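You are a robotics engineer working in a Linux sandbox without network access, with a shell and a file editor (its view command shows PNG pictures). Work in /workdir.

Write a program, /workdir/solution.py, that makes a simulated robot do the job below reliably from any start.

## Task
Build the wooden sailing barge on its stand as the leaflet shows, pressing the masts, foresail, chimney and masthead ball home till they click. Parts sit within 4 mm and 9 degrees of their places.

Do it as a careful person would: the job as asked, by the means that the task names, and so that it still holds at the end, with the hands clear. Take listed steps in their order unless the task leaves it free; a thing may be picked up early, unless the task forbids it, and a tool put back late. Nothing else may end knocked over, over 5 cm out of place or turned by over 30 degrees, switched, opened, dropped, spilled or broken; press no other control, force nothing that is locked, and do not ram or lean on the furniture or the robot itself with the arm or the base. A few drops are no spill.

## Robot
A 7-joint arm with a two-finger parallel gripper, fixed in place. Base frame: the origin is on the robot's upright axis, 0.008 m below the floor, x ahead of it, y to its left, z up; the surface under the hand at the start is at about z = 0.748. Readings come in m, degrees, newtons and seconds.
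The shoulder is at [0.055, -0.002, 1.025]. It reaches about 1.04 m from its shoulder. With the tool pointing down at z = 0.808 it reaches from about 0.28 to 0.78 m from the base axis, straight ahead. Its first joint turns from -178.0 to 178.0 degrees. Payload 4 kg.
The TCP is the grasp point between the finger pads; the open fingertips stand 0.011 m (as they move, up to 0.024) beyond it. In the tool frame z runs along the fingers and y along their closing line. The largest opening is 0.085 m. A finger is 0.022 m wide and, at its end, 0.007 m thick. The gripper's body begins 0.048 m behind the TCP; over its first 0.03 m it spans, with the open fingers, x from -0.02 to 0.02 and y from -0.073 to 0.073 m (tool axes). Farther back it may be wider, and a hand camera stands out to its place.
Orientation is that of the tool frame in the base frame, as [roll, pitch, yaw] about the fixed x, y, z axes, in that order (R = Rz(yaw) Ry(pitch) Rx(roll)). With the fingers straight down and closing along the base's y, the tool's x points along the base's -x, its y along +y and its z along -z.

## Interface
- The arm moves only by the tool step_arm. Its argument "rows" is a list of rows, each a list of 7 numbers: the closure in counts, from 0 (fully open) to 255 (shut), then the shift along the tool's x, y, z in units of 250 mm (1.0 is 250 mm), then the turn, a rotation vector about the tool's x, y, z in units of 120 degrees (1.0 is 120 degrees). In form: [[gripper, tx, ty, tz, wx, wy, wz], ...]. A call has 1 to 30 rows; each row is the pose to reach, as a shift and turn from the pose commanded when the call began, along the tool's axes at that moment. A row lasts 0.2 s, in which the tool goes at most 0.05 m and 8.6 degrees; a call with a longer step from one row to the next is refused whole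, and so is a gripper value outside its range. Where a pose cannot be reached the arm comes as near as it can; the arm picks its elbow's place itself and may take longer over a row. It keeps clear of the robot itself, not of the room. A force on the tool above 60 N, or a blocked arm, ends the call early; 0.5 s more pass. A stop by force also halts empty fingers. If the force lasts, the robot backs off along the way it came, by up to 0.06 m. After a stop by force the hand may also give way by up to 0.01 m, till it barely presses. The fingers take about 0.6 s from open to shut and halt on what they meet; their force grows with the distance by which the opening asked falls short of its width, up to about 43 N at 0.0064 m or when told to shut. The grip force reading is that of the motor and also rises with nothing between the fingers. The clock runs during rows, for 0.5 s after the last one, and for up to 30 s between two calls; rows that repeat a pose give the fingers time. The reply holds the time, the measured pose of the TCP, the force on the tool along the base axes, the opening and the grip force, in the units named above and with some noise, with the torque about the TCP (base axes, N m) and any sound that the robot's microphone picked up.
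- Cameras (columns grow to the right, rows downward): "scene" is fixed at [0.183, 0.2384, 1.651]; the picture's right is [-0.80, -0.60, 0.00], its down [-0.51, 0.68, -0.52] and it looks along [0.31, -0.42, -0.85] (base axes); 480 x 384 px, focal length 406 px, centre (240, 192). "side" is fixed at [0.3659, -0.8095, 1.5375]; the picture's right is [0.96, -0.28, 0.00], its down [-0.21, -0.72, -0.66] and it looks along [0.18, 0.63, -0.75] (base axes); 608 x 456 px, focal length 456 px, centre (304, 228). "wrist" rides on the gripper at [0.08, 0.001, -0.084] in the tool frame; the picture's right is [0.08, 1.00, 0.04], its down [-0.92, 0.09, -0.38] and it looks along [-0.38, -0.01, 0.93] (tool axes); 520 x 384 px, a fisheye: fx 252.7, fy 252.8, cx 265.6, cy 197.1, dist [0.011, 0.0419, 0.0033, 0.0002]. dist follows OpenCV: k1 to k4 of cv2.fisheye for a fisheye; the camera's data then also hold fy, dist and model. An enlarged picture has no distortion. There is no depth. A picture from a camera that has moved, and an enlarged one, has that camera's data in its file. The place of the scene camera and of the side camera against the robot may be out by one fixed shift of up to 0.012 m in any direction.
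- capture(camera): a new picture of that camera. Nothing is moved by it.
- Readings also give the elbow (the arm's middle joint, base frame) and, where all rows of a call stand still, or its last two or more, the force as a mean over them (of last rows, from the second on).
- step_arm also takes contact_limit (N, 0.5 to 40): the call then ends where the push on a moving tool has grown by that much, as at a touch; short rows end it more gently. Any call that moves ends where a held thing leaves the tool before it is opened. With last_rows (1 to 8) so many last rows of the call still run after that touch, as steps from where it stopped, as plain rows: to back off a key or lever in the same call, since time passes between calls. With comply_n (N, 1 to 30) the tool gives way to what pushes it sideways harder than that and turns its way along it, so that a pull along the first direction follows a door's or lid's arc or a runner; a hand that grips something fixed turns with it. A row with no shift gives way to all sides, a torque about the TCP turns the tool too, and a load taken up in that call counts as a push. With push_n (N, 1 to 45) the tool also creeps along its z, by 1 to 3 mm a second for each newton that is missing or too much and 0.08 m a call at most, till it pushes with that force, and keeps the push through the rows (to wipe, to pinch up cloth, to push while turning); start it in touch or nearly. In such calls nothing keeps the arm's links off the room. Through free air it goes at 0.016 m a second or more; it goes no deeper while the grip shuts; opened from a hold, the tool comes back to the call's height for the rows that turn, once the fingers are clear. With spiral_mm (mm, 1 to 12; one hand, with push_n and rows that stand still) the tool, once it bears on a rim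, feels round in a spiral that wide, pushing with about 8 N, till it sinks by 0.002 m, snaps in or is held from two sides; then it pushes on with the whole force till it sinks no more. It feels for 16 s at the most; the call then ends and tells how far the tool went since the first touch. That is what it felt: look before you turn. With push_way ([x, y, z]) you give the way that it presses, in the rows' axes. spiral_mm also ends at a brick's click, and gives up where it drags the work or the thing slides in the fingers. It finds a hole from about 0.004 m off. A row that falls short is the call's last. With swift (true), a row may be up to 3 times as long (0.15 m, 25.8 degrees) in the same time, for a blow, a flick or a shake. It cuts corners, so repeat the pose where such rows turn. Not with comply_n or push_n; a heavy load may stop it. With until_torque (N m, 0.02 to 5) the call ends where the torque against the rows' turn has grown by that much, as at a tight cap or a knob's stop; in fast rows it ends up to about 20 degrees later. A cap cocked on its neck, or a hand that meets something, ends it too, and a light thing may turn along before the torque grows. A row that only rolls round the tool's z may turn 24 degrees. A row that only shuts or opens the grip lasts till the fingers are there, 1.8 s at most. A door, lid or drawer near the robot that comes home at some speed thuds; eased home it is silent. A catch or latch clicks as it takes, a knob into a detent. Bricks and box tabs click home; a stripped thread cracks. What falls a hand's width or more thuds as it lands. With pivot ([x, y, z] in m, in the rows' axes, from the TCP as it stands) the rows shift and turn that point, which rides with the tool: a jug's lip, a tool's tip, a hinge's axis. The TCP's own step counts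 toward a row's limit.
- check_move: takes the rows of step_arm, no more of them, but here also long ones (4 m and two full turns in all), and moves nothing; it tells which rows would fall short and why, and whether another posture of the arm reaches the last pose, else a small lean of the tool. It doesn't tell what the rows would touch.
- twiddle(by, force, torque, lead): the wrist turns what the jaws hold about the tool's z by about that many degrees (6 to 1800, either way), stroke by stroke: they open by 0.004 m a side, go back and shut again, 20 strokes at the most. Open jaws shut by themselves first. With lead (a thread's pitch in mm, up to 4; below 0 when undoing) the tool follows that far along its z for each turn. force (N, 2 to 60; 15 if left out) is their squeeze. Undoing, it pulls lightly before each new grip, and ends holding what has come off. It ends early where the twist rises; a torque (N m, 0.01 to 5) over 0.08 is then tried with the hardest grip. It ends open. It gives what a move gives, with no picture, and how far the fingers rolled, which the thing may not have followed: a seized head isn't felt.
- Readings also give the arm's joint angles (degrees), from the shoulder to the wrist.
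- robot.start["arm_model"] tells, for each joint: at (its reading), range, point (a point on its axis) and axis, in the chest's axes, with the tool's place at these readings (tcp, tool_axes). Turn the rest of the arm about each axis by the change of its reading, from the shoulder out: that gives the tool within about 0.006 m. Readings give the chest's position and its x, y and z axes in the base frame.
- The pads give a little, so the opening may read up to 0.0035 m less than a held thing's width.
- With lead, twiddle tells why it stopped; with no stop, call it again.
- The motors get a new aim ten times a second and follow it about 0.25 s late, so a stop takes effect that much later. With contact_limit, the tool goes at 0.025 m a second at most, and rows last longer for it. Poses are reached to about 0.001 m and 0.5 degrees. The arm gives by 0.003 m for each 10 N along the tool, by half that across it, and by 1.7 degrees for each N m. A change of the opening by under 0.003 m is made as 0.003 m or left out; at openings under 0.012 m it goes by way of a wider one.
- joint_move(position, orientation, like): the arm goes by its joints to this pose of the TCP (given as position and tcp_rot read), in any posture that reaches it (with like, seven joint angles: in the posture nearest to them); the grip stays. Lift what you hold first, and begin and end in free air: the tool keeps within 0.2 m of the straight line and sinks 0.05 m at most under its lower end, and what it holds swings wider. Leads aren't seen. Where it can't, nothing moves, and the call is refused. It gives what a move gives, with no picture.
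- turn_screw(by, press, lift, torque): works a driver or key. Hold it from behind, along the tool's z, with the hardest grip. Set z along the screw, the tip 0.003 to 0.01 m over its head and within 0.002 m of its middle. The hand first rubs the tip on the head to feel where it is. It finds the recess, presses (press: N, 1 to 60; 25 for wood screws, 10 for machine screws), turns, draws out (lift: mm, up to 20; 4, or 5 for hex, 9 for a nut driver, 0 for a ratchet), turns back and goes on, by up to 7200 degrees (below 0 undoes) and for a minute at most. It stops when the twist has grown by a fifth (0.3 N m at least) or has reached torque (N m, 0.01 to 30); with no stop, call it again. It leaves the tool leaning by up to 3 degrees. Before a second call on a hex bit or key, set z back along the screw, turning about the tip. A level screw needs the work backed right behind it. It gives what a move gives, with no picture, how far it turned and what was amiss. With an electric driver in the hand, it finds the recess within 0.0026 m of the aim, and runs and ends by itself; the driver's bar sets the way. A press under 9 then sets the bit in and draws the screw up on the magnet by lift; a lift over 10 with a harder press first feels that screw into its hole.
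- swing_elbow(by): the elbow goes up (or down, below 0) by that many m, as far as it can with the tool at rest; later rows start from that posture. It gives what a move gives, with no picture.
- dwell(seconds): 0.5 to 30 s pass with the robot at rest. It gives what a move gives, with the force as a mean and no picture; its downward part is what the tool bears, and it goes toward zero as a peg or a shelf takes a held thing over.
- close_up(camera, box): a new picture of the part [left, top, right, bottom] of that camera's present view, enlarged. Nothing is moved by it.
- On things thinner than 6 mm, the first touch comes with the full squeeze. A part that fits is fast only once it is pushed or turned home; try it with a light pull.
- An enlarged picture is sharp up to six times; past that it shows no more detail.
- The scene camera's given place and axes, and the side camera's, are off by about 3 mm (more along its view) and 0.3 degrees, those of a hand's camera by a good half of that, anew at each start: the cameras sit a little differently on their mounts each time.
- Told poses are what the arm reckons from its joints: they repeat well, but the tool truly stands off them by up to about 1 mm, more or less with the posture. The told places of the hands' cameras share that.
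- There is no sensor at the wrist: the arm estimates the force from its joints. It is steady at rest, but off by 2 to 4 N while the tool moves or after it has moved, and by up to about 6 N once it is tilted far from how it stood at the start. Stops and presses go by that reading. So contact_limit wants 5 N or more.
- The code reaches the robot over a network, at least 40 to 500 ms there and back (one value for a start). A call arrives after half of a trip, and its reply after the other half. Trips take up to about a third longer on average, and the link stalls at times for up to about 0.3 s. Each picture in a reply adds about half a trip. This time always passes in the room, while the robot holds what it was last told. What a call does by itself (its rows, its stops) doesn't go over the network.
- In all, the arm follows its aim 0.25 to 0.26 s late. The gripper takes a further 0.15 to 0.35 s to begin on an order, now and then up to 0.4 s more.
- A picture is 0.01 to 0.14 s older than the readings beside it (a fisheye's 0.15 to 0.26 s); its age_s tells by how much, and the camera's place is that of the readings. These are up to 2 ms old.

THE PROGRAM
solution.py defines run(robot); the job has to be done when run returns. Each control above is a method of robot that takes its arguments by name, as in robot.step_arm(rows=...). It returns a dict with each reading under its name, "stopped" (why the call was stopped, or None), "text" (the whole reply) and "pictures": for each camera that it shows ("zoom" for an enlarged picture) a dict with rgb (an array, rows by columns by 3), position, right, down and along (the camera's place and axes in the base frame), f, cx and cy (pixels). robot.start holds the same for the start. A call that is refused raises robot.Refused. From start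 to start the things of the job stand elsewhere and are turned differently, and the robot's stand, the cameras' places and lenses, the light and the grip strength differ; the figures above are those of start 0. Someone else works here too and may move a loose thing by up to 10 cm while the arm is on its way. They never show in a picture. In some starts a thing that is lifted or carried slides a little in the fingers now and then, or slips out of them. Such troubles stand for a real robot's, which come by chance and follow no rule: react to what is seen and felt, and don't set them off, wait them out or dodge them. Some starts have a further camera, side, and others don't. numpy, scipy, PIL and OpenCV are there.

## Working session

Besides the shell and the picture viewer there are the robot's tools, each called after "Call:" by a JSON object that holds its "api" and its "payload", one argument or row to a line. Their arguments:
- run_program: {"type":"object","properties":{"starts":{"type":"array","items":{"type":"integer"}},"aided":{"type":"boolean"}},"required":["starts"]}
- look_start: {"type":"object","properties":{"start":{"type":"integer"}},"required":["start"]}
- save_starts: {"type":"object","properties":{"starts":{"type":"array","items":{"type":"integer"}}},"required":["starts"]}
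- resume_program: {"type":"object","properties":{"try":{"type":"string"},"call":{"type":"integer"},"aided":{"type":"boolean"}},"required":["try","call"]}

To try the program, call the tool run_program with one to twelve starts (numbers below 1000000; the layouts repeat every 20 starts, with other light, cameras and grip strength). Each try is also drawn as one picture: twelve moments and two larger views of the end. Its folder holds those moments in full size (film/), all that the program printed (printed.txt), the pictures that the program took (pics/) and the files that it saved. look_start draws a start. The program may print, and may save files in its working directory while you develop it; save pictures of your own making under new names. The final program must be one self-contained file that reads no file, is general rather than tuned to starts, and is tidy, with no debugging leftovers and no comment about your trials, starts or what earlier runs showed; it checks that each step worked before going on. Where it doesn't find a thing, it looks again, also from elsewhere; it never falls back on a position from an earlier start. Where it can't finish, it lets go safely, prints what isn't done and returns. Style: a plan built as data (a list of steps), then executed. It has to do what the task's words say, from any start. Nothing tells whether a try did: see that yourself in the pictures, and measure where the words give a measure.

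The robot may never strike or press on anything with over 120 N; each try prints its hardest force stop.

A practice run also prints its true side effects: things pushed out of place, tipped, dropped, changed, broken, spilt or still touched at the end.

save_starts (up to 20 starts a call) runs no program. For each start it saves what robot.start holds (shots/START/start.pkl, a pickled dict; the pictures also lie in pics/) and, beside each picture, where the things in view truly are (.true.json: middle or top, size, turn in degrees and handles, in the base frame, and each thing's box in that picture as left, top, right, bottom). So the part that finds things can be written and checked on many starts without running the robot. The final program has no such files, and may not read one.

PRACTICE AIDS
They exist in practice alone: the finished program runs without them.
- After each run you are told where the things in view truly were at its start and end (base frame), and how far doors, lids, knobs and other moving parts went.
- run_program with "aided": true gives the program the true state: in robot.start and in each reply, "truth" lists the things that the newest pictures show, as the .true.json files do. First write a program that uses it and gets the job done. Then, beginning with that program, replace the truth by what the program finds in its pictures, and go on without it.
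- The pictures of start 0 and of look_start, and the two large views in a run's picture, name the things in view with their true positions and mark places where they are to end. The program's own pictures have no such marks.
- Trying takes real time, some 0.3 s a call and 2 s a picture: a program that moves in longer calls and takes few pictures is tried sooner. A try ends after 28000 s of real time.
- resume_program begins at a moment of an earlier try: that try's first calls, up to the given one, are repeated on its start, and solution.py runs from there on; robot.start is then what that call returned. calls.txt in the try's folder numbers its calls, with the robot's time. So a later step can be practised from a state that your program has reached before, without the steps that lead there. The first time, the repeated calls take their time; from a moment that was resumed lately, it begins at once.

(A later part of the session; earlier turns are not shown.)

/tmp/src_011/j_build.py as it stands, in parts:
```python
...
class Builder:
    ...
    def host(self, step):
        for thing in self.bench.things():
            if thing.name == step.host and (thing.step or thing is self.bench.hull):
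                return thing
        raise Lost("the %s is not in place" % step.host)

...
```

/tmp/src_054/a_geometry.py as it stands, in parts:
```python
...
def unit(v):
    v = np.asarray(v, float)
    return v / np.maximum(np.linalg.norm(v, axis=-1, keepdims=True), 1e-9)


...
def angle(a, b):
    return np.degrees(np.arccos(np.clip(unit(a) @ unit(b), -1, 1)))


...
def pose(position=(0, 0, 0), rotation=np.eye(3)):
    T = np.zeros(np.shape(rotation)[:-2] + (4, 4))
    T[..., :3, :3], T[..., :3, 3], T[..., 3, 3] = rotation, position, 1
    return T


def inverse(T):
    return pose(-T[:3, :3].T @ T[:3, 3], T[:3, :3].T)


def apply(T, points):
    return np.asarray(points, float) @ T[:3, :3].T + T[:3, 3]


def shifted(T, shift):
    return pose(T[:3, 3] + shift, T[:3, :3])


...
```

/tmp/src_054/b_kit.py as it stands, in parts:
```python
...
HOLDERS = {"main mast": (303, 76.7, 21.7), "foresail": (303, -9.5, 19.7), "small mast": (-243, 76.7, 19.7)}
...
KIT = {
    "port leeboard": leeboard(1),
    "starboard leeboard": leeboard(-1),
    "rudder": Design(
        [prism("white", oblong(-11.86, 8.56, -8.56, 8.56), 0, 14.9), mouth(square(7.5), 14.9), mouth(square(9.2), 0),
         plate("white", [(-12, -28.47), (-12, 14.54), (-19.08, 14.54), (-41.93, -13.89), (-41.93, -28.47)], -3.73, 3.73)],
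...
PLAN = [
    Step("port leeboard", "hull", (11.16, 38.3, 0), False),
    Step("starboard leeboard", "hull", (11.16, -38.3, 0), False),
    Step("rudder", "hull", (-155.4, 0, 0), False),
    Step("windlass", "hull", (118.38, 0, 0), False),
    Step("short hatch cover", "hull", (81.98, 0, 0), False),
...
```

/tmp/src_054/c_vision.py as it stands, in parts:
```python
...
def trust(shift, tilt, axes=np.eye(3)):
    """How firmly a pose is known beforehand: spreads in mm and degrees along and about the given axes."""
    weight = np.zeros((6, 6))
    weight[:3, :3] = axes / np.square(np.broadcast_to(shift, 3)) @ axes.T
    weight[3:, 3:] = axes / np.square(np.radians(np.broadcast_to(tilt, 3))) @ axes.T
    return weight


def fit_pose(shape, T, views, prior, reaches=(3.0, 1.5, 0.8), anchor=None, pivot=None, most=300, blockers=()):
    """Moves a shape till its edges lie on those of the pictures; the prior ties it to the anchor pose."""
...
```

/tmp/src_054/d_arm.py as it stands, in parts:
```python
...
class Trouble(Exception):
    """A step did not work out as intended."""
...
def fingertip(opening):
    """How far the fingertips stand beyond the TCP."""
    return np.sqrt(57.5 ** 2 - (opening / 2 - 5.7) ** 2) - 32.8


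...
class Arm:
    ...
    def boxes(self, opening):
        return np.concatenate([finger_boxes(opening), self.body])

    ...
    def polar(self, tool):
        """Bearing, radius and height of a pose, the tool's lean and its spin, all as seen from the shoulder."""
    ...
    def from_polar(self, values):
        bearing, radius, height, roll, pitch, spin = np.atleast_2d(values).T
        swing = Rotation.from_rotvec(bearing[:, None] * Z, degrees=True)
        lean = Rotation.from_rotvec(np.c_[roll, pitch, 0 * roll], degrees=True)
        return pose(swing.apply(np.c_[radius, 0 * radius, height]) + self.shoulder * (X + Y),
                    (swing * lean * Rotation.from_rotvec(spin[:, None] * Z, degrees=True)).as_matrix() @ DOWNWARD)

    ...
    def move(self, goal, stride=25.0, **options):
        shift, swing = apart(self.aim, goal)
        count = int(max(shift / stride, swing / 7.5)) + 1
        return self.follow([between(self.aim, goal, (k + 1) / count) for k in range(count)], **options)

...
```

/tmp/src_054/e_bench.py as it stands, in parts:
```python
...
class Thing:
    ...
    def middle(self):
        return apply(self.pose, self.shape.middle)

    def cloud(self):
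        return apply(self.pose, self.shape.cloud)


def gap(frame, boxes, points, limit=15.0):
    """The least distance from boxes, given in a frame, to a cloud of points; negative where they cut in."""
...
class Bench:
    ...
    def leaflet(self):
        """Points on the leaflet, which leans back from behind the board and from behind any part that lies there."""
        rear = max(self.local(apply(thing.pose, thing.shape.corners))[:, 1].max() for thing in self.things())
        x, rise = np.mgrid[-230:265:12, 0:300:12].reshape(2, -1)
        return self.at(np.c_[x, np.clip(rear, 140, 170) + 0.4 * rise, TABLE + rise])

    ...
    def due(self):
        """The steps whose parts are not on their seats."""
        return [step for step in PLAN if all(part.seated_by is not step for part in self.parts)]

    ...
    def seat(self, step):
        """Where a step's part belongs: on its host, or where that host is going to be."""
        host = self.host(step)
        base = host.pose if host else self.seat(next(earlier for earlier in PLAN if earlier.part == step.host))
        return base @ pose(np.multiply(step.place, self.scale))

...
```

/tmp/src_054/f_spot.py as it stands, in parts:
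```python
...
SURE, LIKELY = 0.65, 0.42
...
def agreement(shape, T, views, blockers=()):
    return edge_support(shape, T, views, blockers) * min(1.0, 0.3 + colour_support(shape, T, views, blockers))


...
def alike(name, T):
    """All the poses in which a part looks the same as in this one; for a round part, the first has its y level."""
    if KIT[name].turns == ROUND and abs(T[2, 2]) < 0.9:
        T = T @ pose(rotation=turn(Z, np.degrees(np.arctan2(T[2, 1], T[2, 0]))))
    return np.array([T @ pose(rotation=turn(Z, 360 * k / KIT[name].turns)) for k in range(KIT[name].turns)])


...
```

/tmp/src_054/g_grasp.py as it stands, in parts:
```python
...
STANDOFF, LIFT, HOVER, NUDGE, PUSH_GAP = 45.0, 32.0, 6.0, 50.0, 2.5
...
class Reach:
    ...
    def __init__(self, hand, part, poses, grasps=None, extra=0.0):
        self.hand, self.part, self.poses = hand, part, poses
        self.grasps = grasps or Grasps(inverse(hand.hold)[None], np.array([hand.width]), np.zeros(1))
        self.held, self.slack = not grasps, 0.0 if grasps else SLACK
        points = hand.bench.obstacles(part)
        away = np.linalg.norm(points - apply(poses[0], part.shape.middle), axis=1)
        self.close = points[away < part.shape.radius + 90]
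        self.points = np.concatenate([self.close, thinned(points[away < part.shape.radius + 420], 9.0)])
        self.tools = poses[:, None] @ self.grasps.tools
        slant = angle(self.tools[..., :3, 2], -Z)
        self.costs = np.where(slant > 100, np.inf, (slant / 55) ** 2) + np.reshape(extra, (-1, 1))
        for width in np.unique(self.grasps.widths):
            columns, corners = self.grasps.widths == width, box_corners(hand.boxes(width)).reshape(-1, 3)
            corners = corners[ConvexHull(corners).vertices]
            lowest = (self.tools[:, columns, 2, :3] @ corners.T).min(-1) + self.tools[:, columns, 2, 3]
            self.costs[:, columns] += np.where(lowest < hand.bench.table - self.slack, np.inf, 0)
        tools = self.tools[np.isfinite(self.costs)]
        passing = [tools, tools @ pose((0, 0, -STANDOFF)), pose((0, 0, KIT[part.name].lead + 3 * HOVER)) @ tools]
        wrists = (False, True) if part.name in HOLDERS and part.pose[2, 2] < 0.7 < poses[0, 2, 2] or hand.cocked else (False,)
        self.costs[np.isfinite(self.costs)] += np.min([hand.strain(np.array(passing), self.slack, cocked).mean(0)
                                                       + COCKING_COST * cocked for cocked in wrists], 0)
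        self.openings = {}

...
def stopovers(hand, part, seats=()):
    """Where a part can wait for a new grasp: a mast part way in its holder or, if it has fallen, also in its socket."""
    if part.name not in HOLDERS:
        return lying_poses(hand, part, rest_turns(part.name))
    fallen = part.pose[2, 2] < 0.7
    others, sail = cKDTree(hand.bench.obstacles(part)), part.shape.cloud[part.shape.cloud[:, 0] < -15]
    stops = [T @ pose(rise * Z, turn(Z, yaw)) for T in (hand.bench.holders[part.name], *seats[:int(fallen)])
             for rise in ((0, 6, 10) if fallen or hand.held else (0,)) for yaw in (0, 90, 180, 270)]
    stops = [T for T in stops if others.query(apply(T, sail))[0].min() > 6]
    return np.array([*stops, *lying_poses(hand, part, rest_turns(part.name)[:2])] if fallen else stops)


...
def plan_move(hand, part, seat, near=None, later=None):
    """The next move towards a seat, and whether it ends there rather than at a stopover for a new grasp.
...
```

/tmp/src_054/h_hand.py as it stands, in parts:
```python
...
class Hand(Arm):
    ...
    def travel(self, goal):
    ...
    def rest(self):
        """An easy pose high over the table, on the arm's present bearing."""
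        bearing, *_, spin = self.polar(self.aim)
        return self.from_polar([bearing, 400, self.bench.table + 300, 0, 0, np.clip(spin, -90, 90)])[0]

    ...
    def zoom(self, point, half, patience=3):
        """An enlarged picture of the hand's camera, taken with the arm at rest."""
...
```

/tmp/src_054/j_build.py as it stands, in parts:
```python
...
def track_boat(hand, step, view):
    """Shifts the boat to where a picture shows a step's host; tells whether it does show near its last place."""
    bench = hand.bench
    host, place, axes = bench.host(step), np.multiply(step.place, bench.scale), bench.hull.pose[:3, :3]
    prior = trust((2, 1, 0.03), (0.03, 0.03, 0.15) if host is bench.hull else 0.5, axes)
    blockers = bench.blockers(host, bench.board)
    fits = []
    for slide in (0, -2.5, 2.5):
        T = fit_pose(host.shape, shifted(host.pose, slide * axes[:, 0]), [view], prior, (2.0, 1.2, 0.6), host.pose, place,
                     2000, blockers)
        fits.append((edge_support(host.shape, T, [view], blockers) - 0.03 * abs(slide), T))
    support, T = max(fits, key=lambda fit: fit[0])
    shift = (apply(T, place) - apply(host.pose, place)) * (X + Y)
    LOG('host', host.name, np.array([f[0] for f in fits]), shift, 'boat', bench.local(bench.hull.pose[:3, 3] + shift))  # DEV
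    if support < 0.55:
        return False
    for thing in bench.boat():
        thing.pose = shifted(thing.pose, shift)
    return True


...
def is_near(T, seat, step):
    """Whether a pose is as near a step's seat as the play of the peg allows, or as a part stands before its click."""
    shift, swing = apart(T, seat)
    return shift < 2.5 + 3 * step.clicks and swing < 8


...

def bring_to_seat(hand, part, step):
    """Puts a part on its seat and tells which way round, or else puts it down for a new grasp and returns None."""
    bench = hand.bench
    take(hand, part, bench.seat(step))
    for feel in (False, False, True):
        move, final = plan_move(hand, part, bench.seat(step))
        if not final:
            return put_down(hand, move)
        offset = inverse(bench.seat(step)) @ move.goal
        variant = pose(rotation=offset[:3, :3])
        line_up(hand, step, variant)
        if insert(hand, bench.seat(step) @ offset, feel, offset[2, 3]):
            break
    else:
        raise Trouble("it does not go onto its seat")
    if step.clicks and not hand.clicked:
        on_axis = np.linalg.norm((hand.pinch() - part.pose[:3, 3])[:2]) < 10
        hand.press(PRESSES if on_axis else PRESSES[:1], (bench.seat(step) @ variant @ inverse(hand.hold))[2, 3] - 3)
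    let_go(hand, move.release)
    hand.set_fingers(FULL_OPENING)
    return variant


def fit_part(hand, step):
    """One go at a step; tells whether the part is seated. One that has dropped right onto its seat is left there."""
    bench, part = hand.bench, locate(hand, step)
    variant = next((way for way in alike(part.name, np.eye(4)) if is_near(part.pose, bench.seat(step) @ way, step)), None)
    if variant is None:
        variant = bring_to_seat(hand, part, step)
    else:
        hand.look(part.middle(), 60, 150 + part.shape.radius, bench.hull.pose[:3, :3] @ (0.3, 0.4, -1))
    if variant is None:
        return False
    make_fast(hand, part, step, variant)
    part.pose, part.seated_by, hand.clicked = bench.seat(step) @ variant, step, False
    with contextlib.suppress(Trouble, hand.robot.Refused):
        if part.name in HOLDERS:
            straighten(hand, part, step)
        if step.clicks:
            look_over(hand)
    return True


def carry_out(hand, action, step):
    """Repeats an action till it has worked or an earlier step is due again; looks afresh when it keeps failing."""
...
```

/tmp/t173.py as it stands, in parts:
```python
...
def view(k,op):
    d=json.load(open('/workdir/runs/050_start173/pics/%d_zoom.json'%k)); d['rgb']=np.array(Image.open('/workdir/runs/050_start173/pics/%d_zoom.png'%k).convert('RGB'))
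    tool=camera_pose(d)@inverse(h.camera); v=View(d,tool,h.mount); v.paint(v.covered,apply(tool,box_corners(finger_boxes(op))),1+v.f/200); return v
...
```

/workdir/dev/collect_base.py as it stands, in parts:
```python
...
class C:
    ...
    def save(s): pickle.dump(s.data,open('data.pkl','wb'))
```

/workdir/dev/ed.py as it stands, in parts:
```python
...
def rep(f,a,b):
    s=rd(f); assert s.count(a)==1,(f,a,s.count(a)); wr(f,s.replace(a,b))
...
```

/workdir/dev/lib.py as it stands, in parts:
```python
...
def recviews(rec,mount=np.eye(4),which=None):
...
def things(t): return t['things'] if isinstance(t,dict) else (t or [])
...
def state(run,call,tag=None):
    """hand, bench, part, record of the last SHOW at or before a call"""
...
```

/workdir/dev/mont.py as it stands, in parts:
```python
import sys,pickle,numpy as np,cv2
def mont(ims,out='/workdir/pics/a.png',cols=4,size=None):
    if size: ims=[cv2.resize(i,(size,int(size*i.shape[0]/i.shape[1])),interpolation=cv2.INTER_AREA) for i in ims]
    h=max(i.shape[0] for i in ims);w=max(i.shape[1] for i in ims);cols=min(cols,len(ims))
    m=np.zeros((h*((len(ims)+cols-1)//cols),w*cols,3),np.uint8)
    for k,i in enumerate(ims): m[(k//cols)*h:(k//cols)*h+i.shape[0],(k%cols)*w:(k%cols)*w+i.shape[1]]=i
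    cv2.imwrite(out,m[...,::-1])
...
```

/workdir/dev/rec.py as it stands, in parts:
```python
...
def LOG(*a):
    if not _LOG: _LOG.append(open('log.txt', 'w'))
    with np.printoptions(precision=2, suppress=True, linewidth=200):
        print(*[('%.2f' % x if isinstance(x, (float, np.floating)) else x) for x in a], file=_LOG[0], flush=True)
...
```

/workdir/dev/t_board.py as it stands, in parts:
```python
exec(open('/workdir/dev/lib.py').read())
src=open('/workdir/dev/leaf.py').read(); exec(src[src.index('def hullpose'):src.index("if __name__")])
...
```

View /workdir/runs/054_start214/film.png

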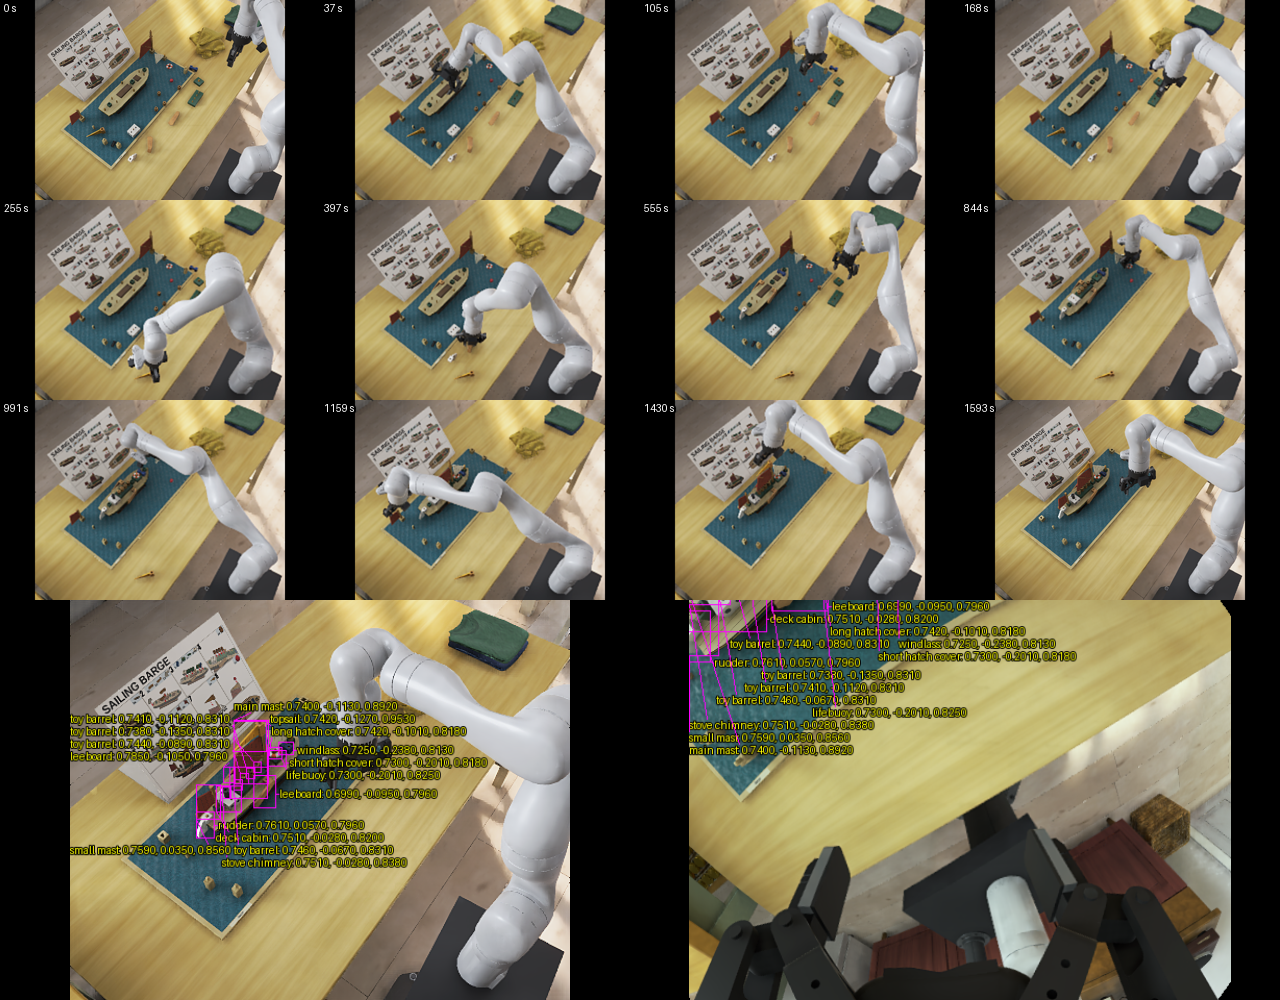

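```bash
cd /workdir && cat > /tmp/t214.py <<'E'
exec(open('/workdir/dev/lib.py').read())
h,b,p,S,rec=state('054_start214',707,'hold')
V=recviews(rec,h.mount,range(698,743))
from PIL import Image
ims=[]
for n in (699,700,706,707,724,725):
    v=V[n]; im=cv2.resize(v.rgb,(440,440)); cv2.putText(im,str(n),(3,18),0,.6,(255,255,255),2); ims.append(im)
Image.fromarray(np.vstack([np.hstack(ims[0::2]),np.hstack(ims[1::2])])).save('pics/a.png')
print(h.tool, h.opening)
for t in b.things(p):
    g=[gap(h.tool,np.array([bx]),t.cloud(),40) for bx in h.boxes(h.opening)]
    if min(g)<40: print(t.name,np.round(g,1))
print(h.boxes(h.opening))
print('leaflet',gap(h.tool,h.boxes(h.opening),b.leaflet(),80))
E
python3 /tmp/t214.py; cat src/h_hand.py; sed -n 108,128p src/b_kit.py | cut -c1-200
```

```text
[[  -0.35   -0.82    0.46  724.6 ]
 [  -0.49    0.58    0.65 -179.7 ]
 [  -0.8     0.     -0.6  1000.2 ]
 [   0.      0.      0.      1.  ]] 19.2
main mast [10.2 12.8 40.  10.7 13.2 40.  40.  40.  40.  40.  40.  40. ]
topsail [10.4 14.9 40.  10.7 15.5 40.  40.  40.  40.  40.  40.  40. ]
[[[ -11.     11.  ]
  [   9.6    17.1 ]
  [ -13.43   24.57]]

 [[  -8.      8.  ]
  [   9.6    23.6 ]
  [ -20.43   20.57]]

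 [[ -20.     20.  ]
  [   8.     41.6 ]
  [ -60.    -13.43]]

 [[ -11.     11.  ]
  [ -17.1    -9.6 ]
  [ -13.43   24.57]]

 [[  -8.      8.  ]
  [ -23.6    -9.6 ]
  [ -20.43   20.57]]

 [[ -20.     20.  ]
  [ -41.6    -8.  ]
  [ -60.    -13.43]]

 [[ -22.     22.  ]
  [ -75.     75.  ]
  [ -95.    -46.  ]]

 [[ -41.     41.  ]
  [ -48.     48.  ]
  [-145.    -62.  ]]

 [[ -52.     52.  ]
  [ -52.     52.  ]
  [-350.   -138.  ]]

 [[  35.     96.  ]
  [ -50.     50.  ]
  [-176.   -128.  ]]

 [[ -63.    -35.  ]
  [ -18.     18.  ]
  [-125.    -75.  ]]

 [[  35.    106.5 ]
  [ -17.1    24.9 ]
  [-128.    -70.1 ]]]
leaflet 80.0
# ---------------------------------------------------------------- getting about and looking

class Hand(Arm):
    """The arm with its camera, moving clear of what is on the bench."""

    def __init__(self, robot):
        super().__init__(robot)
        self.camera = inverse(self.tool) @ camera_pose(robot.start["pictures"]["wrist"])
        self.mount, self.scene_mount = np.eye(4), None
        self.bench, self.tried = None, []
        self.held, self.hold, self.taken, self.width = None, None, None, 0.0

    def follow(self, poses, **options):
        """Also keeps track of the held part, and notices when it is gone without having clicked home."""
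        arrived, part = super().follow(poses, **options), self.held
        if part:
            part.pose = self.tool @ self.hold
            if self.opening < min(3.0, 0.35 * self.width) and not self.clicked:
                self.held = None
                self.bench.forget(part)
                raise Trouble("it slipped out of the fingers")
        return arrived

    def pinch(self):
        """The point between the fingers' ends."""
        return apply(self.tool, (0, 0, fingertip(self.width) - 6))

    def room(self, tool, points):
        room = self.bench.room(tool, self.boxes(self.opening), points)
        return min(room, self.bench.room(tool @ self.hold, self.held.shape.boxes, points)) if self.held else room

    def leg(self, a, b, stride=42.0):
        """Poses from one polar pose to another, close enough together for a row each."""
        step = b - a
        way = np.linalg.norm([np.radians(step[0]) * max(a[1], b[1]), step[1], step[2]])
        swing = abs(step[0]) + np.linalg.norm(step[3:]) * 1.1
        return self.from_polar(np.linspace(a, b, int(max(way, swing * 5.2) / stride) + 2))

    def route(self, goal):
        """A low path to the goal that stays in reach and clear of everything, or None."""
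        points = self.bench.obstacles(self.held)
        ends = self.polar(self.aim), self.polar(goal)
        needs = [self.room(T, points) - 0.7 for T in (self.aim, goal)]
        ways = sorted(itertools.product((0, 25, 55, 90, 140, 200, 270), (0, 25, 70, 180), (1, 0.5, 0)),
                      key=lambda way: way[0] + 0.7 * way[1] + 150 * (1 - way[2]))

        def passable(a, b, need):
            poses = self.leg(a, b, 14.0)
            stuck = np.isinf(self.strain(poses, SLACK + 2, self.cocked))
            return (not stuck[stuck.argmin() if a is ends[0] else 0:].any()
                    and all(self.room(T, points) > need for T in poses[1:]))

        for margin, (rise, draw_in, lean) in itertools.product((10.0, 4.0), ways):
            top = max(ends[0][2], ends[1][2]) + rise
            a, b = (np.r_[end[0], end[1] + np.clip(480 - end[1], -draw_in, draw_in), top, end[3:5] * lean, end[5]] for end in ends)
            if (passable(ends[0], a, min(margin, needs[0])) and passable(b, ends[1], min(margin, needs[1]))
                    and passable(a, b, margin if rise else min(margin, max(5.0, min(needs))))):
                return np.concatenate([self.leg(p, q)[1:] for p, q in ((ends[0], a), (a, b), (b, ends[1]))])
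        return None

    def cock_wrist(self, goal, cocked):
        """A hand that lies level, pointing outwards, needs the wrist cocked back; that is changed high over the boat."""
        if cocked and not self.cocked:
            self.travel(self.rest())
            self.jump(shifted(goal, (self.bench.table + 450 - goal[2, 3]) * Z), True)
        elif self.cocked and not cocked:
            self.move(shifted(self.aim, (self.bench.table + 450 - self.aim[2, 3]) * Z))
            self.jump(self.rest())

    def travel(self, goal):
        drooping, cocked = (self.strain(goal, SLACK, way) for way in (False, True))
        for _ in range(3):
            if self.flipped():
                self.unwind()
            if apart(goal, self.aim)[1] > 15:
                self.cock_wrist(goal, bool(cocked + COCKING_COST < drooping))
            self.raise_elbow()
            path = self.route(goal)
            if path is None:
                break
            if self.follow(path):
                return
            struck = self.stopped or np.linalg.norm(self.force) > 10
            self.unwind()
            if struck:
                break
        raise Trouble("there is no clear way for the arm")

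    def rest(self):
        """An easy pose high over the table, on the arm's present bearing."""
        bearing, *_, spin = self.polar(self.aim)
        return self.from_polar([bearing, 400, self.bench.table + 300, 0, 0, np.clip(spin, -90, 90)])[0]

    def unwind(self):
        """Rises into free air and brings the elbow back up; a wrist that has flipped is turned back while nearly straight."""
        high = self.rest()
        self.cock_wrist(high, False)
        self.move(shifted(self.aim, np.clip(high[2, 3] - 20 - self.aim[2, 3], 0, 80) * Z))
        self.move(pose(high[:3, 3], self.aim[:3, :3]))
        if self.flipped():
            bearing, *_, spin = self.polar(self.aim)
            straight, unspun = self.from_polar([(bearing, 620, self.bench.table + 440, 0, -55, way) for way in (spin, 0)])
            self.move(straight)
            self.jump(unspun)
        self.jump(high)

    def close_up(self, camera, place, point, half):
        """An enlarged picture of a camera at a place, showing half mm to each side of a point."""
        lens, local = self.robot.start["pictures"][camera], apply(inverse(place), point)
        flat = (local[:2] + half * np.array([(-1, 0), (1, 0), (0, -1), (0, 1)])) / local[2]
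        if camera == "wrist":
            flat = cv2.fisheye.distortPoints(flat[None], np.eye(3), np.array(lens["dist"], float))[0]
        pixels, size = flat * lens["f"] + (lens["cx"], lens["cy"]), np.array(np.shape(lens["rgb"])[1::-1])
        box = np.r_[pixels.min(0).clip(0, size - 30), pixels.max(0).clip(30, size)]
        return self.robot.close_up(camera=camera, box=box.tolist())["pictures"]["zoom"]

    def watch(self, point, half):
        """An enlarged picture of the fixed camera, whose place is set right by the hull where that shows."""
        picture = self.close_up("scene", self.scene_mount @ camera_pose(self.robot.start["pictures"]["scene"]), point, half)
        view, hull = View(picture, np.eye(4), self.scene_mount), self.bench.hull
        joints = np.array([self.shoulder, self.elbow, apply(self.tool, -WRIST_TO_TCP * Z)])[:, None]
        joints = joints + box_corners(np.full((1, 3, 2), (-45, 45)))
        view.paint(view.covered, [*np.hstack([joints[:2], joints[1:]]), *apply(self.tool, box_corners(self.boxes(self.opening)))], 2)
        T = fit_pose(hull.shape, hull.pose, [view], trust(0.5, 0.01), (2.0, 1.0), most=1500,
                     blockers=self.bench.blockers(hull, self.bench.board))
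        LOG('watch', T[:3, 3] - hull.pose[:3, 3])  # DEV
        view.remount(hull.pose @ inverse(T) @ self.scene_mount)
        return view

    def zoom(self, point, half, patience=3):
        """An enlarged picture of the hand's camera, taken with the arm at rest."""
        picture = self.close_up("wrist", self.tool @ self.camera, point, half)
        before, self.tool = self.tool, camera_pose(picture) @ inverse(self.camera)
        if apart(before, self.tool)[0] > 0.6 and patience:
            return self.zoom(point, half, patience - 1)
        view = View(picture, self.tool, self.mount)
        view.paint(view.covered, apply(self.tool, box_corners(finger_boxes(self.opening))), 1 + view.f / 200)
        return view

    def look(self, point, half, distance, sight=-Z, spin=None):
        """Brings the camera to look at a point, as nearly along the wished line of sight as the arm allows."""
        self.cock_wrist(self.aim, False)
        bearing = self.polar(pose(point, DOWNWARD))[0]
        spin = self.polar(self.aim)[5] if spin is None else spin
        turns = np.array(list(itertools.product([bearing], [0], [0], (-25, 0, 25), range(-60, 21, 10), spin + np.arange(-120, 121, 30))))
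        options = []
        for slant, farther in itertools.product((-5, 10, 20), (0, 70, 160)):
            tools = self.from_polar(turns)
            ray = turn(Y, -slant) @ Z
            tools[:, :3, 3] = point - tools[:, :3, :3] @ (self.camera[:3, 3] + (distance + farther) * ray)
            costs = self.strain(tools) + angle(tools[:, :3, :3] @ ray, sight) / 15 + abs(turns[:, 5] - spin) / 90
            options += zip(costs + farther / 50 + (slant < 0), tools)
        points = self.bench.obstacles(self.held)
        for cost, tool in sorted(options, key=lambda option: option[0])[:600]:
            if np.isfinite(cost) and self.room(tool, points) > 12 and self.route(tool) is not None:
                self.travel(tool)
                return self.zoom(point, half)
        raise Trouble("the camera cannot get there")


    "main mast": Design(
        [prism("wood", square(9.6), 0, 124.6), prism("wood", square(15.24), 124.6, 127.5),
         prism("wood", square(7.72), 127.5, 160.9), peg(circle, 5.75, 2.6, 0, 0, 160.9, 172, 3.66),
         plate("rust", [(-4.8, 44.9), (-4.8, 121), (-84.3, 128.6), (-107.2, 42.9)], -1.84, 1.84)],
        1, 17.3, mast_grips(7.72, 130, 160) + mast_grips(9.6, 85, 115, [Y]) + mast_grips(9.6, 26, 44, [X])),
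    "small mast": Design(
        [prism("wood", square(7.71), 0, 100),
         plate("rust", [(-3.85, 37.9), (-3.85, 87.3), (-44.1, 102.6), (-57.5, 35.9)], -1.84, 1.84)],
        1, 17.3, mast_grips(7.71, 72, 100, [Y]) + mast_grips(7.71, 88, 100, [X]) + mast_grips(7.71, 19, 37, [X])
        + corner_grips(28) + corner_grips(97)),
    "topsail": Design(
        [prism("wood", square(15.13), 0, 33), mouth(square(8.52), 33), mouth(square(10.1), 0),
         plate("ochre", [(-7.56, 33), (-81.8, 6.44), (-7.56, 1.08)], -1.82, 1.82)],
        1, 44.5, mast_grips(15.13, 8, 33, [Y]) + [Grip(X, (-7.56, 7.56, *span, 16, 24), 1.5) for span in ((4.5, 7.5), (-7.5, -4.5))]
        + [Grip(Z, (-7.5, 7.5, -7.5, 7.5, 0, 33)), Grip(Y, (-40, -22, -1.82, 1.82, 6, 22), 2.5),
           Grip(Y, (-58, -40, -1.82, 1.82, 5, 16), 3.0)]),
    "masthead ball": Design(
        [turned("red", (13, 0), (18.2, 3.9), (18.8, 8.6), (16.6, 13.35), (13.9, 15.8), (9.9, 17.7), (4.9, 18.8)),
         mouth(circle(8), 0)],
        ROUND, 8.0, [Grip(Y, (-2, 2, -9.4, 9.4, 2, 12))]),
}
```

View /workdir/pics/a.png

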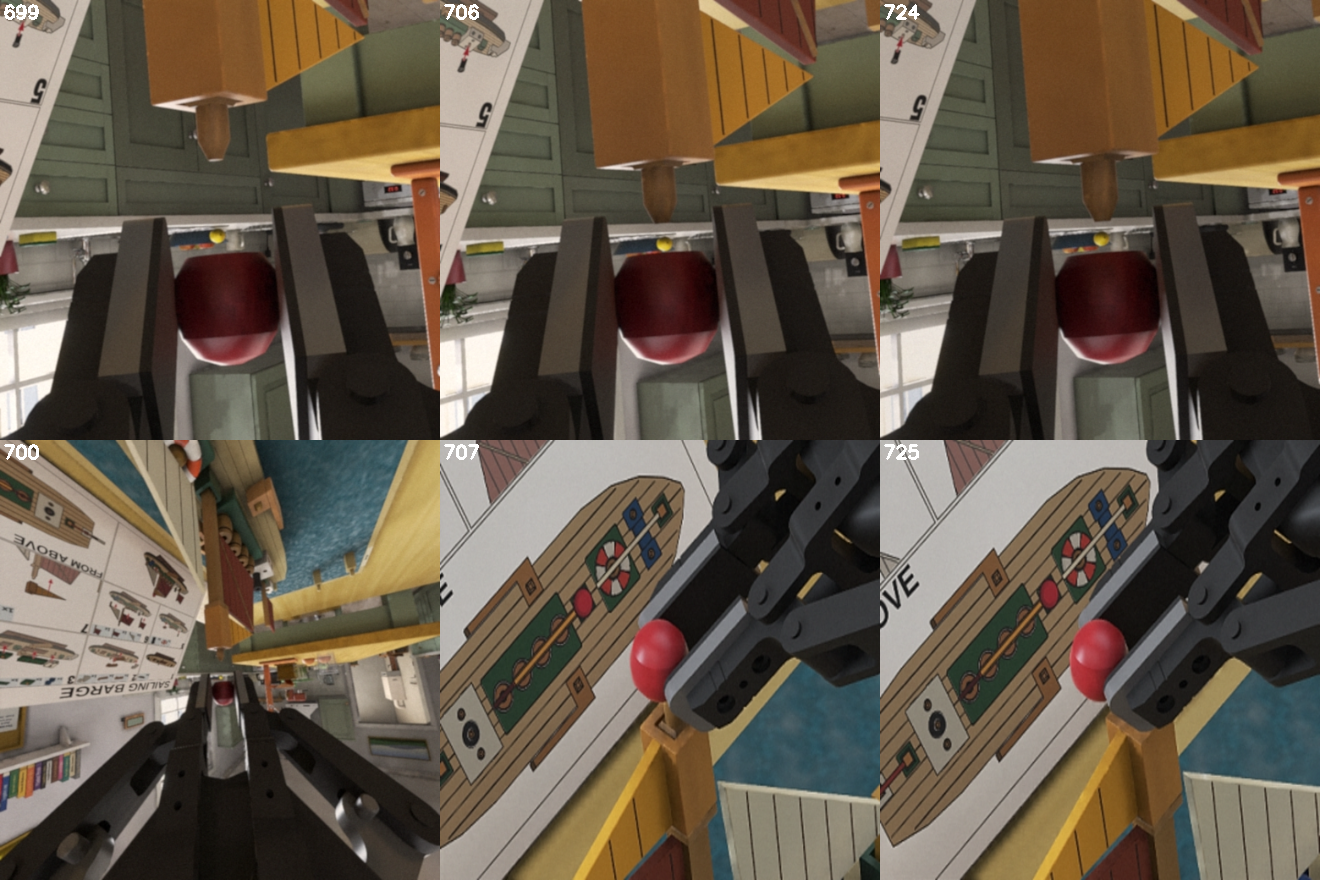

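```bash
cd /workdir && sed -n '/def touch_down/,$p' src/d_arm.py; grep -n -A4 'def ramp' src/*.py; grep -n -A10 'def trust' src/*.py; sed -n 112,120p src/g_grasp.py; cat dev/resume.py | cut -c1-200
cat > /tmp/dep.py <<'E'
exec(open('/workdir/dev/lib.py').read())
import re
h,b,p,S,rec=state('054_start214',707,'hold')
sight=unit(np.r_[0,0,fingertip(10)]-h.camera[:3,3]); D={}
for f in sorted(glob.glob('runs/05[234]*/log.txt')):
    L=[l for l in open(f) if not l.startswith('  #')]; last=None
    for l in L:
        m=re.match(r'take (.*) cost (\S+) .* put \[(.*?)\]',l)
        if m: last=m
        if l.startswith('line_up') and last:
            T=h.from_polar(np.array(last[3].split(),float))[0]; D.setdefault(last[1],[]).append(round(90-angle(T[:3,:3]@sight,-Z))); last=None
for k,v in D.items(): print(k,len(v),sorted(v)[:8],'median',np.median(v))
E
python3 /tmp/dep.py
```

```text
    def touch_down(self, goal, near):
        """Goes gently towards a pose, a little more firmly after each touch; tells whether it came that near."""
        for limit in (6, 9, 12):
            self.move(goal, 3.0, contact_limit=limit)
            if apart(self.tool, goal)[0] < near:
                return True
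        return False

    def press(self, forces, floor, foot=None, **options):
        """Pushes straight down with one force after another, till it clicks, sinks to a floor or tips; eases off.

        Under load the arm bends aside, which jams a peg: so the tool is steered back and stirred a little,
        or rocked about the peg's foot where that is given.
        """
        way, origin, unloaded, steered = (-Z @ self.aim[:3, :3]).tolist(), self.tool[:3, 3], self.force, np.zeros(3)
        if foot is None:
            sways = [pose(shift) for shift in at_height(circle(2.0, sides=10), 0)]
        else:
            roll = min(2.0, 180 / (self.tool - foot)[2, 3])
            sways = [foot @ turned_about(inverse(foot), 8 * Z, turn(X, roll * np.sin(phase)) @ turn(Z, 4 * np.sin(2 * phase)))
                     for phase in np.arange(20) * np.pi / 10]
        for count, force in enumerate(forces):
            tipping = np.linalg.norm(steered) > 11 or (foot is None and np.linalg.norm((self.force - unloaded)[:2]) > 7)
            if self.clicked or self.tool[2, 3] < floor or tipping or (count and self.stopped):
                break
            back = (origin - self.tool[:3, 3]).clip(-3, 3) * (X + Y)
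            rows = np.array([pose(), pose(), *(sways if count else []), pose()]) @ shifted(self.aim, back)
            self.follow(rows, push_n=force, push_way=way, **options)
            origin, steered = origin if count else self.tool[:3, 3], steered + back
        self.follow([shifted(self.aim, -share * steered) for share in (0.3, 0.5, 0.6, 0.6, 0.6, 0.6)], push_n=4, push_way=way)
        aside = (self.force - unloaded) * (X + Y)
        if np.linalg.norm(aside) > 4:
            self.follow([shifted(self.aim, 0.5 * aside)], push_n=4, push_way=way)

    def flipped(self):
        """Whether the wrist has bent the other way unasked."""
        return self.joints[5] < -25 and not self.cocked

    def raise_elbow(self):
        if abs(self.joints[2]) > 30:
            self.note(self.robot.swing_elbow(by=0.3))
            self.aim, self.rests = self.tool, 1

    def jump(self, goal, cocked=False):
        """Goes by the joints, ending with the elbow up."""
        self.note(self.robot.joint_move(position=(goal[:3, 3] / 1000).tolist(), like=self.joints_for(goal, cocked).tolist(),
                                        orientation=Rotation.from_matrix(goal[:3, :3]).as_euler("xyz", degrees=True).tolist()))
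        self.aim, self.rests, self.cocked = self.tool, 1, cocked

    def set_fingers(self, opening):
        closure = float(np.clip((FULL_OPENING - opening) / FULL_OPENING * 255, 0, 255))
        if closure != self.closure:
            self.closure = closure
            self.follow([self.aim])


src/d_arm.py:21:def ramp(value, start, end):
src/d_arm.py-22-    """Nothing up to start, rising to one at end, and infinite beyond."""
src/d_arm.py-23-    share = (value - start) / (end - start)
src/d_arm.py-24-    return np.where(share > 1, np.inf, np.maximum(share, 0) ** 2)
src/d_arm.py-25-
src/c_vision.py:120:def trust(shift, tilt, axes=np.eye(3)):
src/c_vision.py-121-    """How firmly a pose is known beforehand: spreads in mm and degrees along and about the given axes."""
src/c_vision.py-122-    weight = np.zeros((6, 6))
src/c_vision.py-123-    weight[:3, :3] = axes / np.square(np.broadcast_to(shift, 3)) @ axes.T
src/c_vision.py-124-    weight[3:, 3:] = axes / np.square(np.radians(np.broadcast_to(tilt, 3))) @ axes.T
src/c_vision.py-125-    return weight
src/c_vision.py-126-
src/c_vision.py-127-
src/c_vision.py-128-def fit_pose(shape, T, views, prior, reaches=(3.0, 1.5, 0.8), anchor=None, pivot=None, most=300, blockers=()):
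src/c_vision.py-129-    """Moves a shape till its edges lie on those of the pictures; the prior ties it to the anchor pose."""
src/c_vision.py-130-    anchor = T if anchor is None else anchor

class Reach:
    """What each grasp costs with a part at each of some poses; the room for the hand is checked on demand.

    Without grasps, that of the held part is meant; it gets the slack that was kept in reserve when it was chosen.
    """

    def __init__(self, hand, part, poses, grasps=None, extra=0.0):
        self.hand, self.part, self.poses = hand, part, poses
# resume.py run call closure < body  -> /tmp/extra.py : run(robot) with hand, bench, part of the last SHOW restored
exec(open('/workdir/dev/lib.py').read())
import base64,zlib,textwrap
h,b,p,S,rec=state(sys.argv[1],int(sys.argv[2]))
st=dict(rec[0][2]); st['pictures']={k:dict(pic(v),rgb=np.zeros_like(pic(v)['rgb'])) for k,v in st['pictures'].items()}
sm=None
if WATCH:
    n=min(WATCH); sm=WATCH[n][0]@inverse(camera_pose(rec[n][2]['pictures']['zoom']))
blob=base64.b64encode(zlib.compress(pickle.dumps((st,b.board.pose,b.hull.pose,b.scale,h.mount,sm,[(q.name,q.pose,q.seated) for q in b.parts],b.parts.index(p)))))
open('/tmp/extra.py','w').write('''

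def run(robot):
    import pickle,zlib,base64
    st,B,H,k,m,sm,parts,i=pickle.loads(zlib.decompress(base64.b64decode(%r)))
    now=robot.start; robot.start=st; hand=Hand(robot); hand.note(now); hand.aim=hand.tool; hand.closure=%s
    hand.mount,hand.scene_mount=m,sm; bench=hand.bench=Bench(B,k); bench.hull.pose=H
    for n,P,seated in parts:
        bench.parts.append(Thing(n,bench.shapes[n],P,1.))
        if seated: bench.parts[-1].seated_by=min((s for s in PLAN if s.part==n),key=lambda s:apart(bench.seat(s),P)[0])
    part=bench.parts[i]; step=[s for s in PLAN if s.part==part.name][0]; DEVINIT(hand)
'''%(blob,sys.argv[3])+textwrap.indent(sys.stdin.read(),'    '))
port leeboard 37 [23, 23, 31, 31, 31, 31, 45, 46] median 53.0
starboard leeboard 35 [23, 31, 38, 38, 38, 38, 46, 46] median 68.0
rudder 35 [46, 46, 46, 46, 46, 46, 46, 46] median 53.0
windlass 35 [23, 23, 30, 30, 30, 30, 39, 39] median 53.0
short hatch cover 35 [38, 38, 38, 38, 38, 38, 38, 38] median 46.0
long hatch cover 35 [30, 30, 45, 46, 46, 46, 46, 46] median 53.0
deck cabin 35 [31, 31, 38, 39, 39, 45, 46, 46] median 53.0
barrel 140 [38, 38, 38, 45, 46, 46, 46, 46] median 53.0
lifebuoy 34 [46, 46, 46, 53, 53, 53, 53, 53] median 53.0
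chimney 34 [44, 44, 44, 44, 51, 51, 51, 51] median 55.5
foresail 34 [15, 15, 15, 16, 23, 24, 24, 24] median 39.0
main mast 34 [68, 68, 68, 68, 68, 75, 75, 75] median 83.0
small mast 34 [60, 60, 68, 68, 68, 68, 68, 68] median 75.0
topsail 34 [16, 16, 31, 31, 31, 31, 38, 38] median 49.5
masthead ball 34 [1, 38, 38, 53, 53, 53, 53, 53] median 61.0
```

```bash
cd /workdir && python3 - <<'E'
exec(open('/workdir/dev/ed.py').read())
rep('j_build.py','''    """Shifts the boat to where a picture shows a step's host; tells whether it does show near its last place."""''',
'''    """Shifts the boat to where a picture shows a step's host; tells whether it does show near its last place.

    A camera that looks level cannot tell how far away the host is, so the boat keeps its distance then.
    """''')
rep('j_build.py','''    shift = (apply(T, place) - apply(host.pose, place)) * (X + Y)
''','''    shift, sight = (apply(T, place) - apply(host.pose, place)) * (X + Y), unit(apply(T, place) - view.eye)
    shift -= np.interp(angle(sight, -Z), (65, 78), (0, 1)) * (shift @ sight) * sight * (X + Y)
''')
rep('j_build.py','''    variant = next((way for way in alike(part.name, np.eye(4)) if is_near(part.pose, bench.seat(step) @ way, step)), None)
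''','''    variant = next((way for way in alike(part.name, np.eye(4))
                    if part.score > LIKELY and is_near(part.pose, bench.seat(step) @ way, step)), None)
''')
rep('j_build.py','''def bring_to_seat(hand, part, step):''','''def slid_off(hand, seat):
    """Whether the held part shows in the fingers and well below a seat that it was pressed on, rather than on it."""
    part = hand.held
    if (seat - part.pose)[2, 3] < 8:
        return False
    views, blockers = [hand.zoom(part.middle(), 70)], hand.bench.blockers(part)
    fits = [fit_pose(part.shape, T, views, trust(3, 3), (4.0, 2.0, 1.0), blockers=blockers) for T in (seat, part.pose)]
    on_seat, in_fingers = (agreement(part.shape, T, views, blockers) for T in fits)
    LOG('slid off?', on_seat, in_fingers); print('SLID OFF?', part.name, on_seat, in_fingers)  # DEV
    return in_fingers > max(on_seat + 0.2, 0.35)


def bring_to_seat(hand, part, step):''')
rep('j_build.py','''(bench.seat(step) @ variant @ inverse(hand.hold))[2, 3] - 3)
''','''(bench.seat(step) @ variant @ inverse(hand.hold))[2, 3] - 3)
        if not hand.clicked and slid_off(hand, bench.seat(step) @ variant):
            hand.move(shifted(hand.aim, ((bench.seat(step) - part.pose)[2, 3] + KIT[part.name].lead + HOVER) * Z), 6)
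            raise Trouble("it slid off its peg")
''')
rep('g_grasp.py','''        for width in np.unique(self.grasps.widths):
''','''        if part.name not in HOLDERS:
            sight = self.tools[..., :3, :3] @ (fingertip(0) * Z - hand.camera[:3, 3])
            self.costs += np.interp(angle(sight, -Z), (72, 90), (0, LEVEL_SIGHT_COST))
        for width in np.unique(self.grasps.widths):
''')
E
grep -n 'COST' src/*.py | head -5 | cut -c1-160
```

```text
src/d_arm.py:5:SLACK, COCKING_COST = 8.0, 4.0
src/g_grasp.py:4:REGRASP_COST = 2.5
src/g_grasp.py:132:            self.costs += np.interp(angle(sight, -Z), (72, 90), (0, LEVEL_SIGHT_COST))
src/g_grasp.py:142:                                                       + COCKING_COST * cocked for cocked in wrists], 0)
src/g_grasp.py:265:        if direct and direct.cost < costs.min() + REGRASP_COST + 2:
```

```bash
cd /workdir && sed -i 's/^REGRASP_COST = 2.5$/REGRASP_COST, LEVEL_SIGHT_COST = 2.5, 3.0/' src/g_grasp.py && cat > /tmp/t214b.py <<'E'
exec(open('/workdir/dev/lib.py').read())
h,b,p,S,rec=state('054_start214',688,'recognise')
b.boat=lambda:[b.hull]+[t for t in b.parts if t.seated]
for LEVEL_SIGHT_COST in (0,3):
    m,final=plan_move(h,p,b.seat(PLAN[-1])); print(m.cost,final,h.polar(m.start@m.grasp).round(),h.polar(m.goal@m.grasp).round())
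E
python3 /tmp/t214b.py
python3 dev/resume.py 054_start214 738 255 <<'E'
hand.held=part; hand.width=19.3
T=pose((729.6,-172.8,1000.2),hand.tool[:3,:3]); hand.hold=hand.taken=inverse(T)@part.pose; part.pose=hand.tool@hand.hold
variant=pose(rotation=(inverse(bench.seat(step))@part.pose)[:3,:3])
if slid_off(hand,bench.seat(step)@variant):
    hand.move(shifted(hand.aim, ((bench.seat(step) - part.pose)[2, 3] + KIT[part.name].lead + HOVER) * Z), 6)
carry_out(hand,fit_part,step); print(bench.due())
hand.travel(hand.rest())
E
./build.sh dev /tmp/extra.py
```

```text
4.545242256618429 True [-27. 618. 781.  50.  -4.  85.] [ -15.  682.  987.   43.  -30. -125.]
4.752388221462663 True [-27. 618. 782.  13.  -1. -95.] [-15. 687. 986.  85. -30.  70.]
2517 solution.py
```

Call:
{"api": "resume_program", "payload": {
  "try": "054_start214",
  "call": 738
}}

```text
start 214: the program ran to its end; ended at 1664 s after 163 calls; force stops 1, the hardest at 81 N; side effects: none; picture: runs/055_start214/film.png
truly, at the start (base frame, m): rudder middle [0.512, 0.156, 0.766], turned 92.0 degrees; leeboard middle [0.491, 0.057, 0.749], turned 103.0 degrees; leeboard middle [0.463, -0.122, 0.749], turned -73.0 degrees; deck cabin middle [0.587, 0.043, 0.769], turned 172.0 degrees; long hatch cover middle [0.427, -0.285, 0.758], turned -91.0 degrees; toy barrel middle [0.598, -0.202, 0.764], turned -80.0 degrees; toy barrel middle [0.561, -0.115, 0.764], turned -135.0 degrees; toy barrel middle [0.528, -0.291, 0.764], turned -148.0 degrees; toy barrel middle [0.543, -0.165, 0.764], turned 163.0 degrees; short hatch cover middle [0.462, -0.388, 0.758], turned 77.0 degrees; lifebuoy middle [0.65, -0.393, 0.758], turned -7.0 degrees; windlass middle [0.529, -0.454, 0.753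], turned -84.0 degrees; topsail middle [0.734, 0.151, 0.767], turned -132.0 degrees; stove chimney middle [0.629, 0.148, 0.76], turned 11.0 degrees; small mast middle [0.841, 0.153, 0.805], turned -95.0 degrees; main mast middle [0.797, -0.38, 0.84], turned -95.0 degrees
truly, at the end (base frame, m): rudder middle [0.315, -0.209, 0.785], turned 44.0 degrees; leeboard middle [0.457, -0.129, 0.793], turned 44.0 degrees; leeboard middle [0.397, -0.068, 0.792], turned 44.0 degrees; deck cabin middle [0.606, 0.053, 0.777], turned 8.0 degrees; long hatch cover middle [0.427, -0.098, 0.814], turned 44.0 degrees; toy barrel middle [0.418, -0.106, 0.826], turned 103.0 degrees; toy barrel middle [0.452, -0.075, 0.828], turned -150.0 degrees; toy barrel middle [0.435, -0.091, 0.827], turned -151.0 degrees; toy barrel middle [0.402, -0.123, 0.825], turned -41.0 degrees; short hatch cover middle [0.826, 0.024, 0.774], turned 109.0 degrees; lifebuoy middle [0.799, -0.07, 0.769], turned 32.0 degrees; windlass middle [0.8, -0.051, 0.761], turned 157.0 degrees; topsail middle [0.44, -0.085, 0.949], turned 45.0 degrees; stove chimney middle [0.608, 0.038, 0.766], turned -107.0 degrees; small mast middle [0.328, -0.195, 0.846], turned 44.0 degrees; main mast middle [0.433, -0.092, 0.888], turned 44.0 degrees
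SLID OFF? masthead ball 0.09845220953711356 0.0
TROUBLE masthead ball row 1 steps farther than a row can; nothing moved
TROUBLE masthead ball it is no longer where it was
TROUBLE masthead ball the hull is not where it was
TROUBLE masthead ball the hull is not where it was
TROUBLE masthead ball the hull is not where it was
TROUBLE masthead ball the hull is not where it was
TROUBLE masthead ball the hull is not where it was
TROUBLE masthead ball the hull is not where it was
TROUBLE masthead ball the hull is not where it was
TROUBLE masthead ball the hull is not where it was
TROUBLE masthead ball the hull is not where it was
TROUBLE masthead ball the hull is not where it was
Traceback (most recent call last):
  File "solution.py", line 2386, in carry_out
    find_boat_again(hand)
    ~~~~~~~~~~~~~~~^^^^^^
  File "solution.py", line 1711, in find_boat_again
    raise Trouble("the hull is not where it was")
<run_path>.Trouble: the hull is not where it was

The above exception was the direct cause of the following exception:

Traceback (most recent call last):
  File "solution.py", line 2515, in run
    try: _run(rec)
         ~~~~^^^^^
  File "solution.py", line 2456, in run
    carry_out(hand,fit_part,step); print(bench.due())
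    ~~~~~~~~~^^^^^^^^^^^^^^^^^^^^
  File "solution.py", line 2397, in carry_out
    raise Lost(trouble) from trouble
<run_path>.Lost: the hull is not where it was

calls 162 real 461 cpu 24
```

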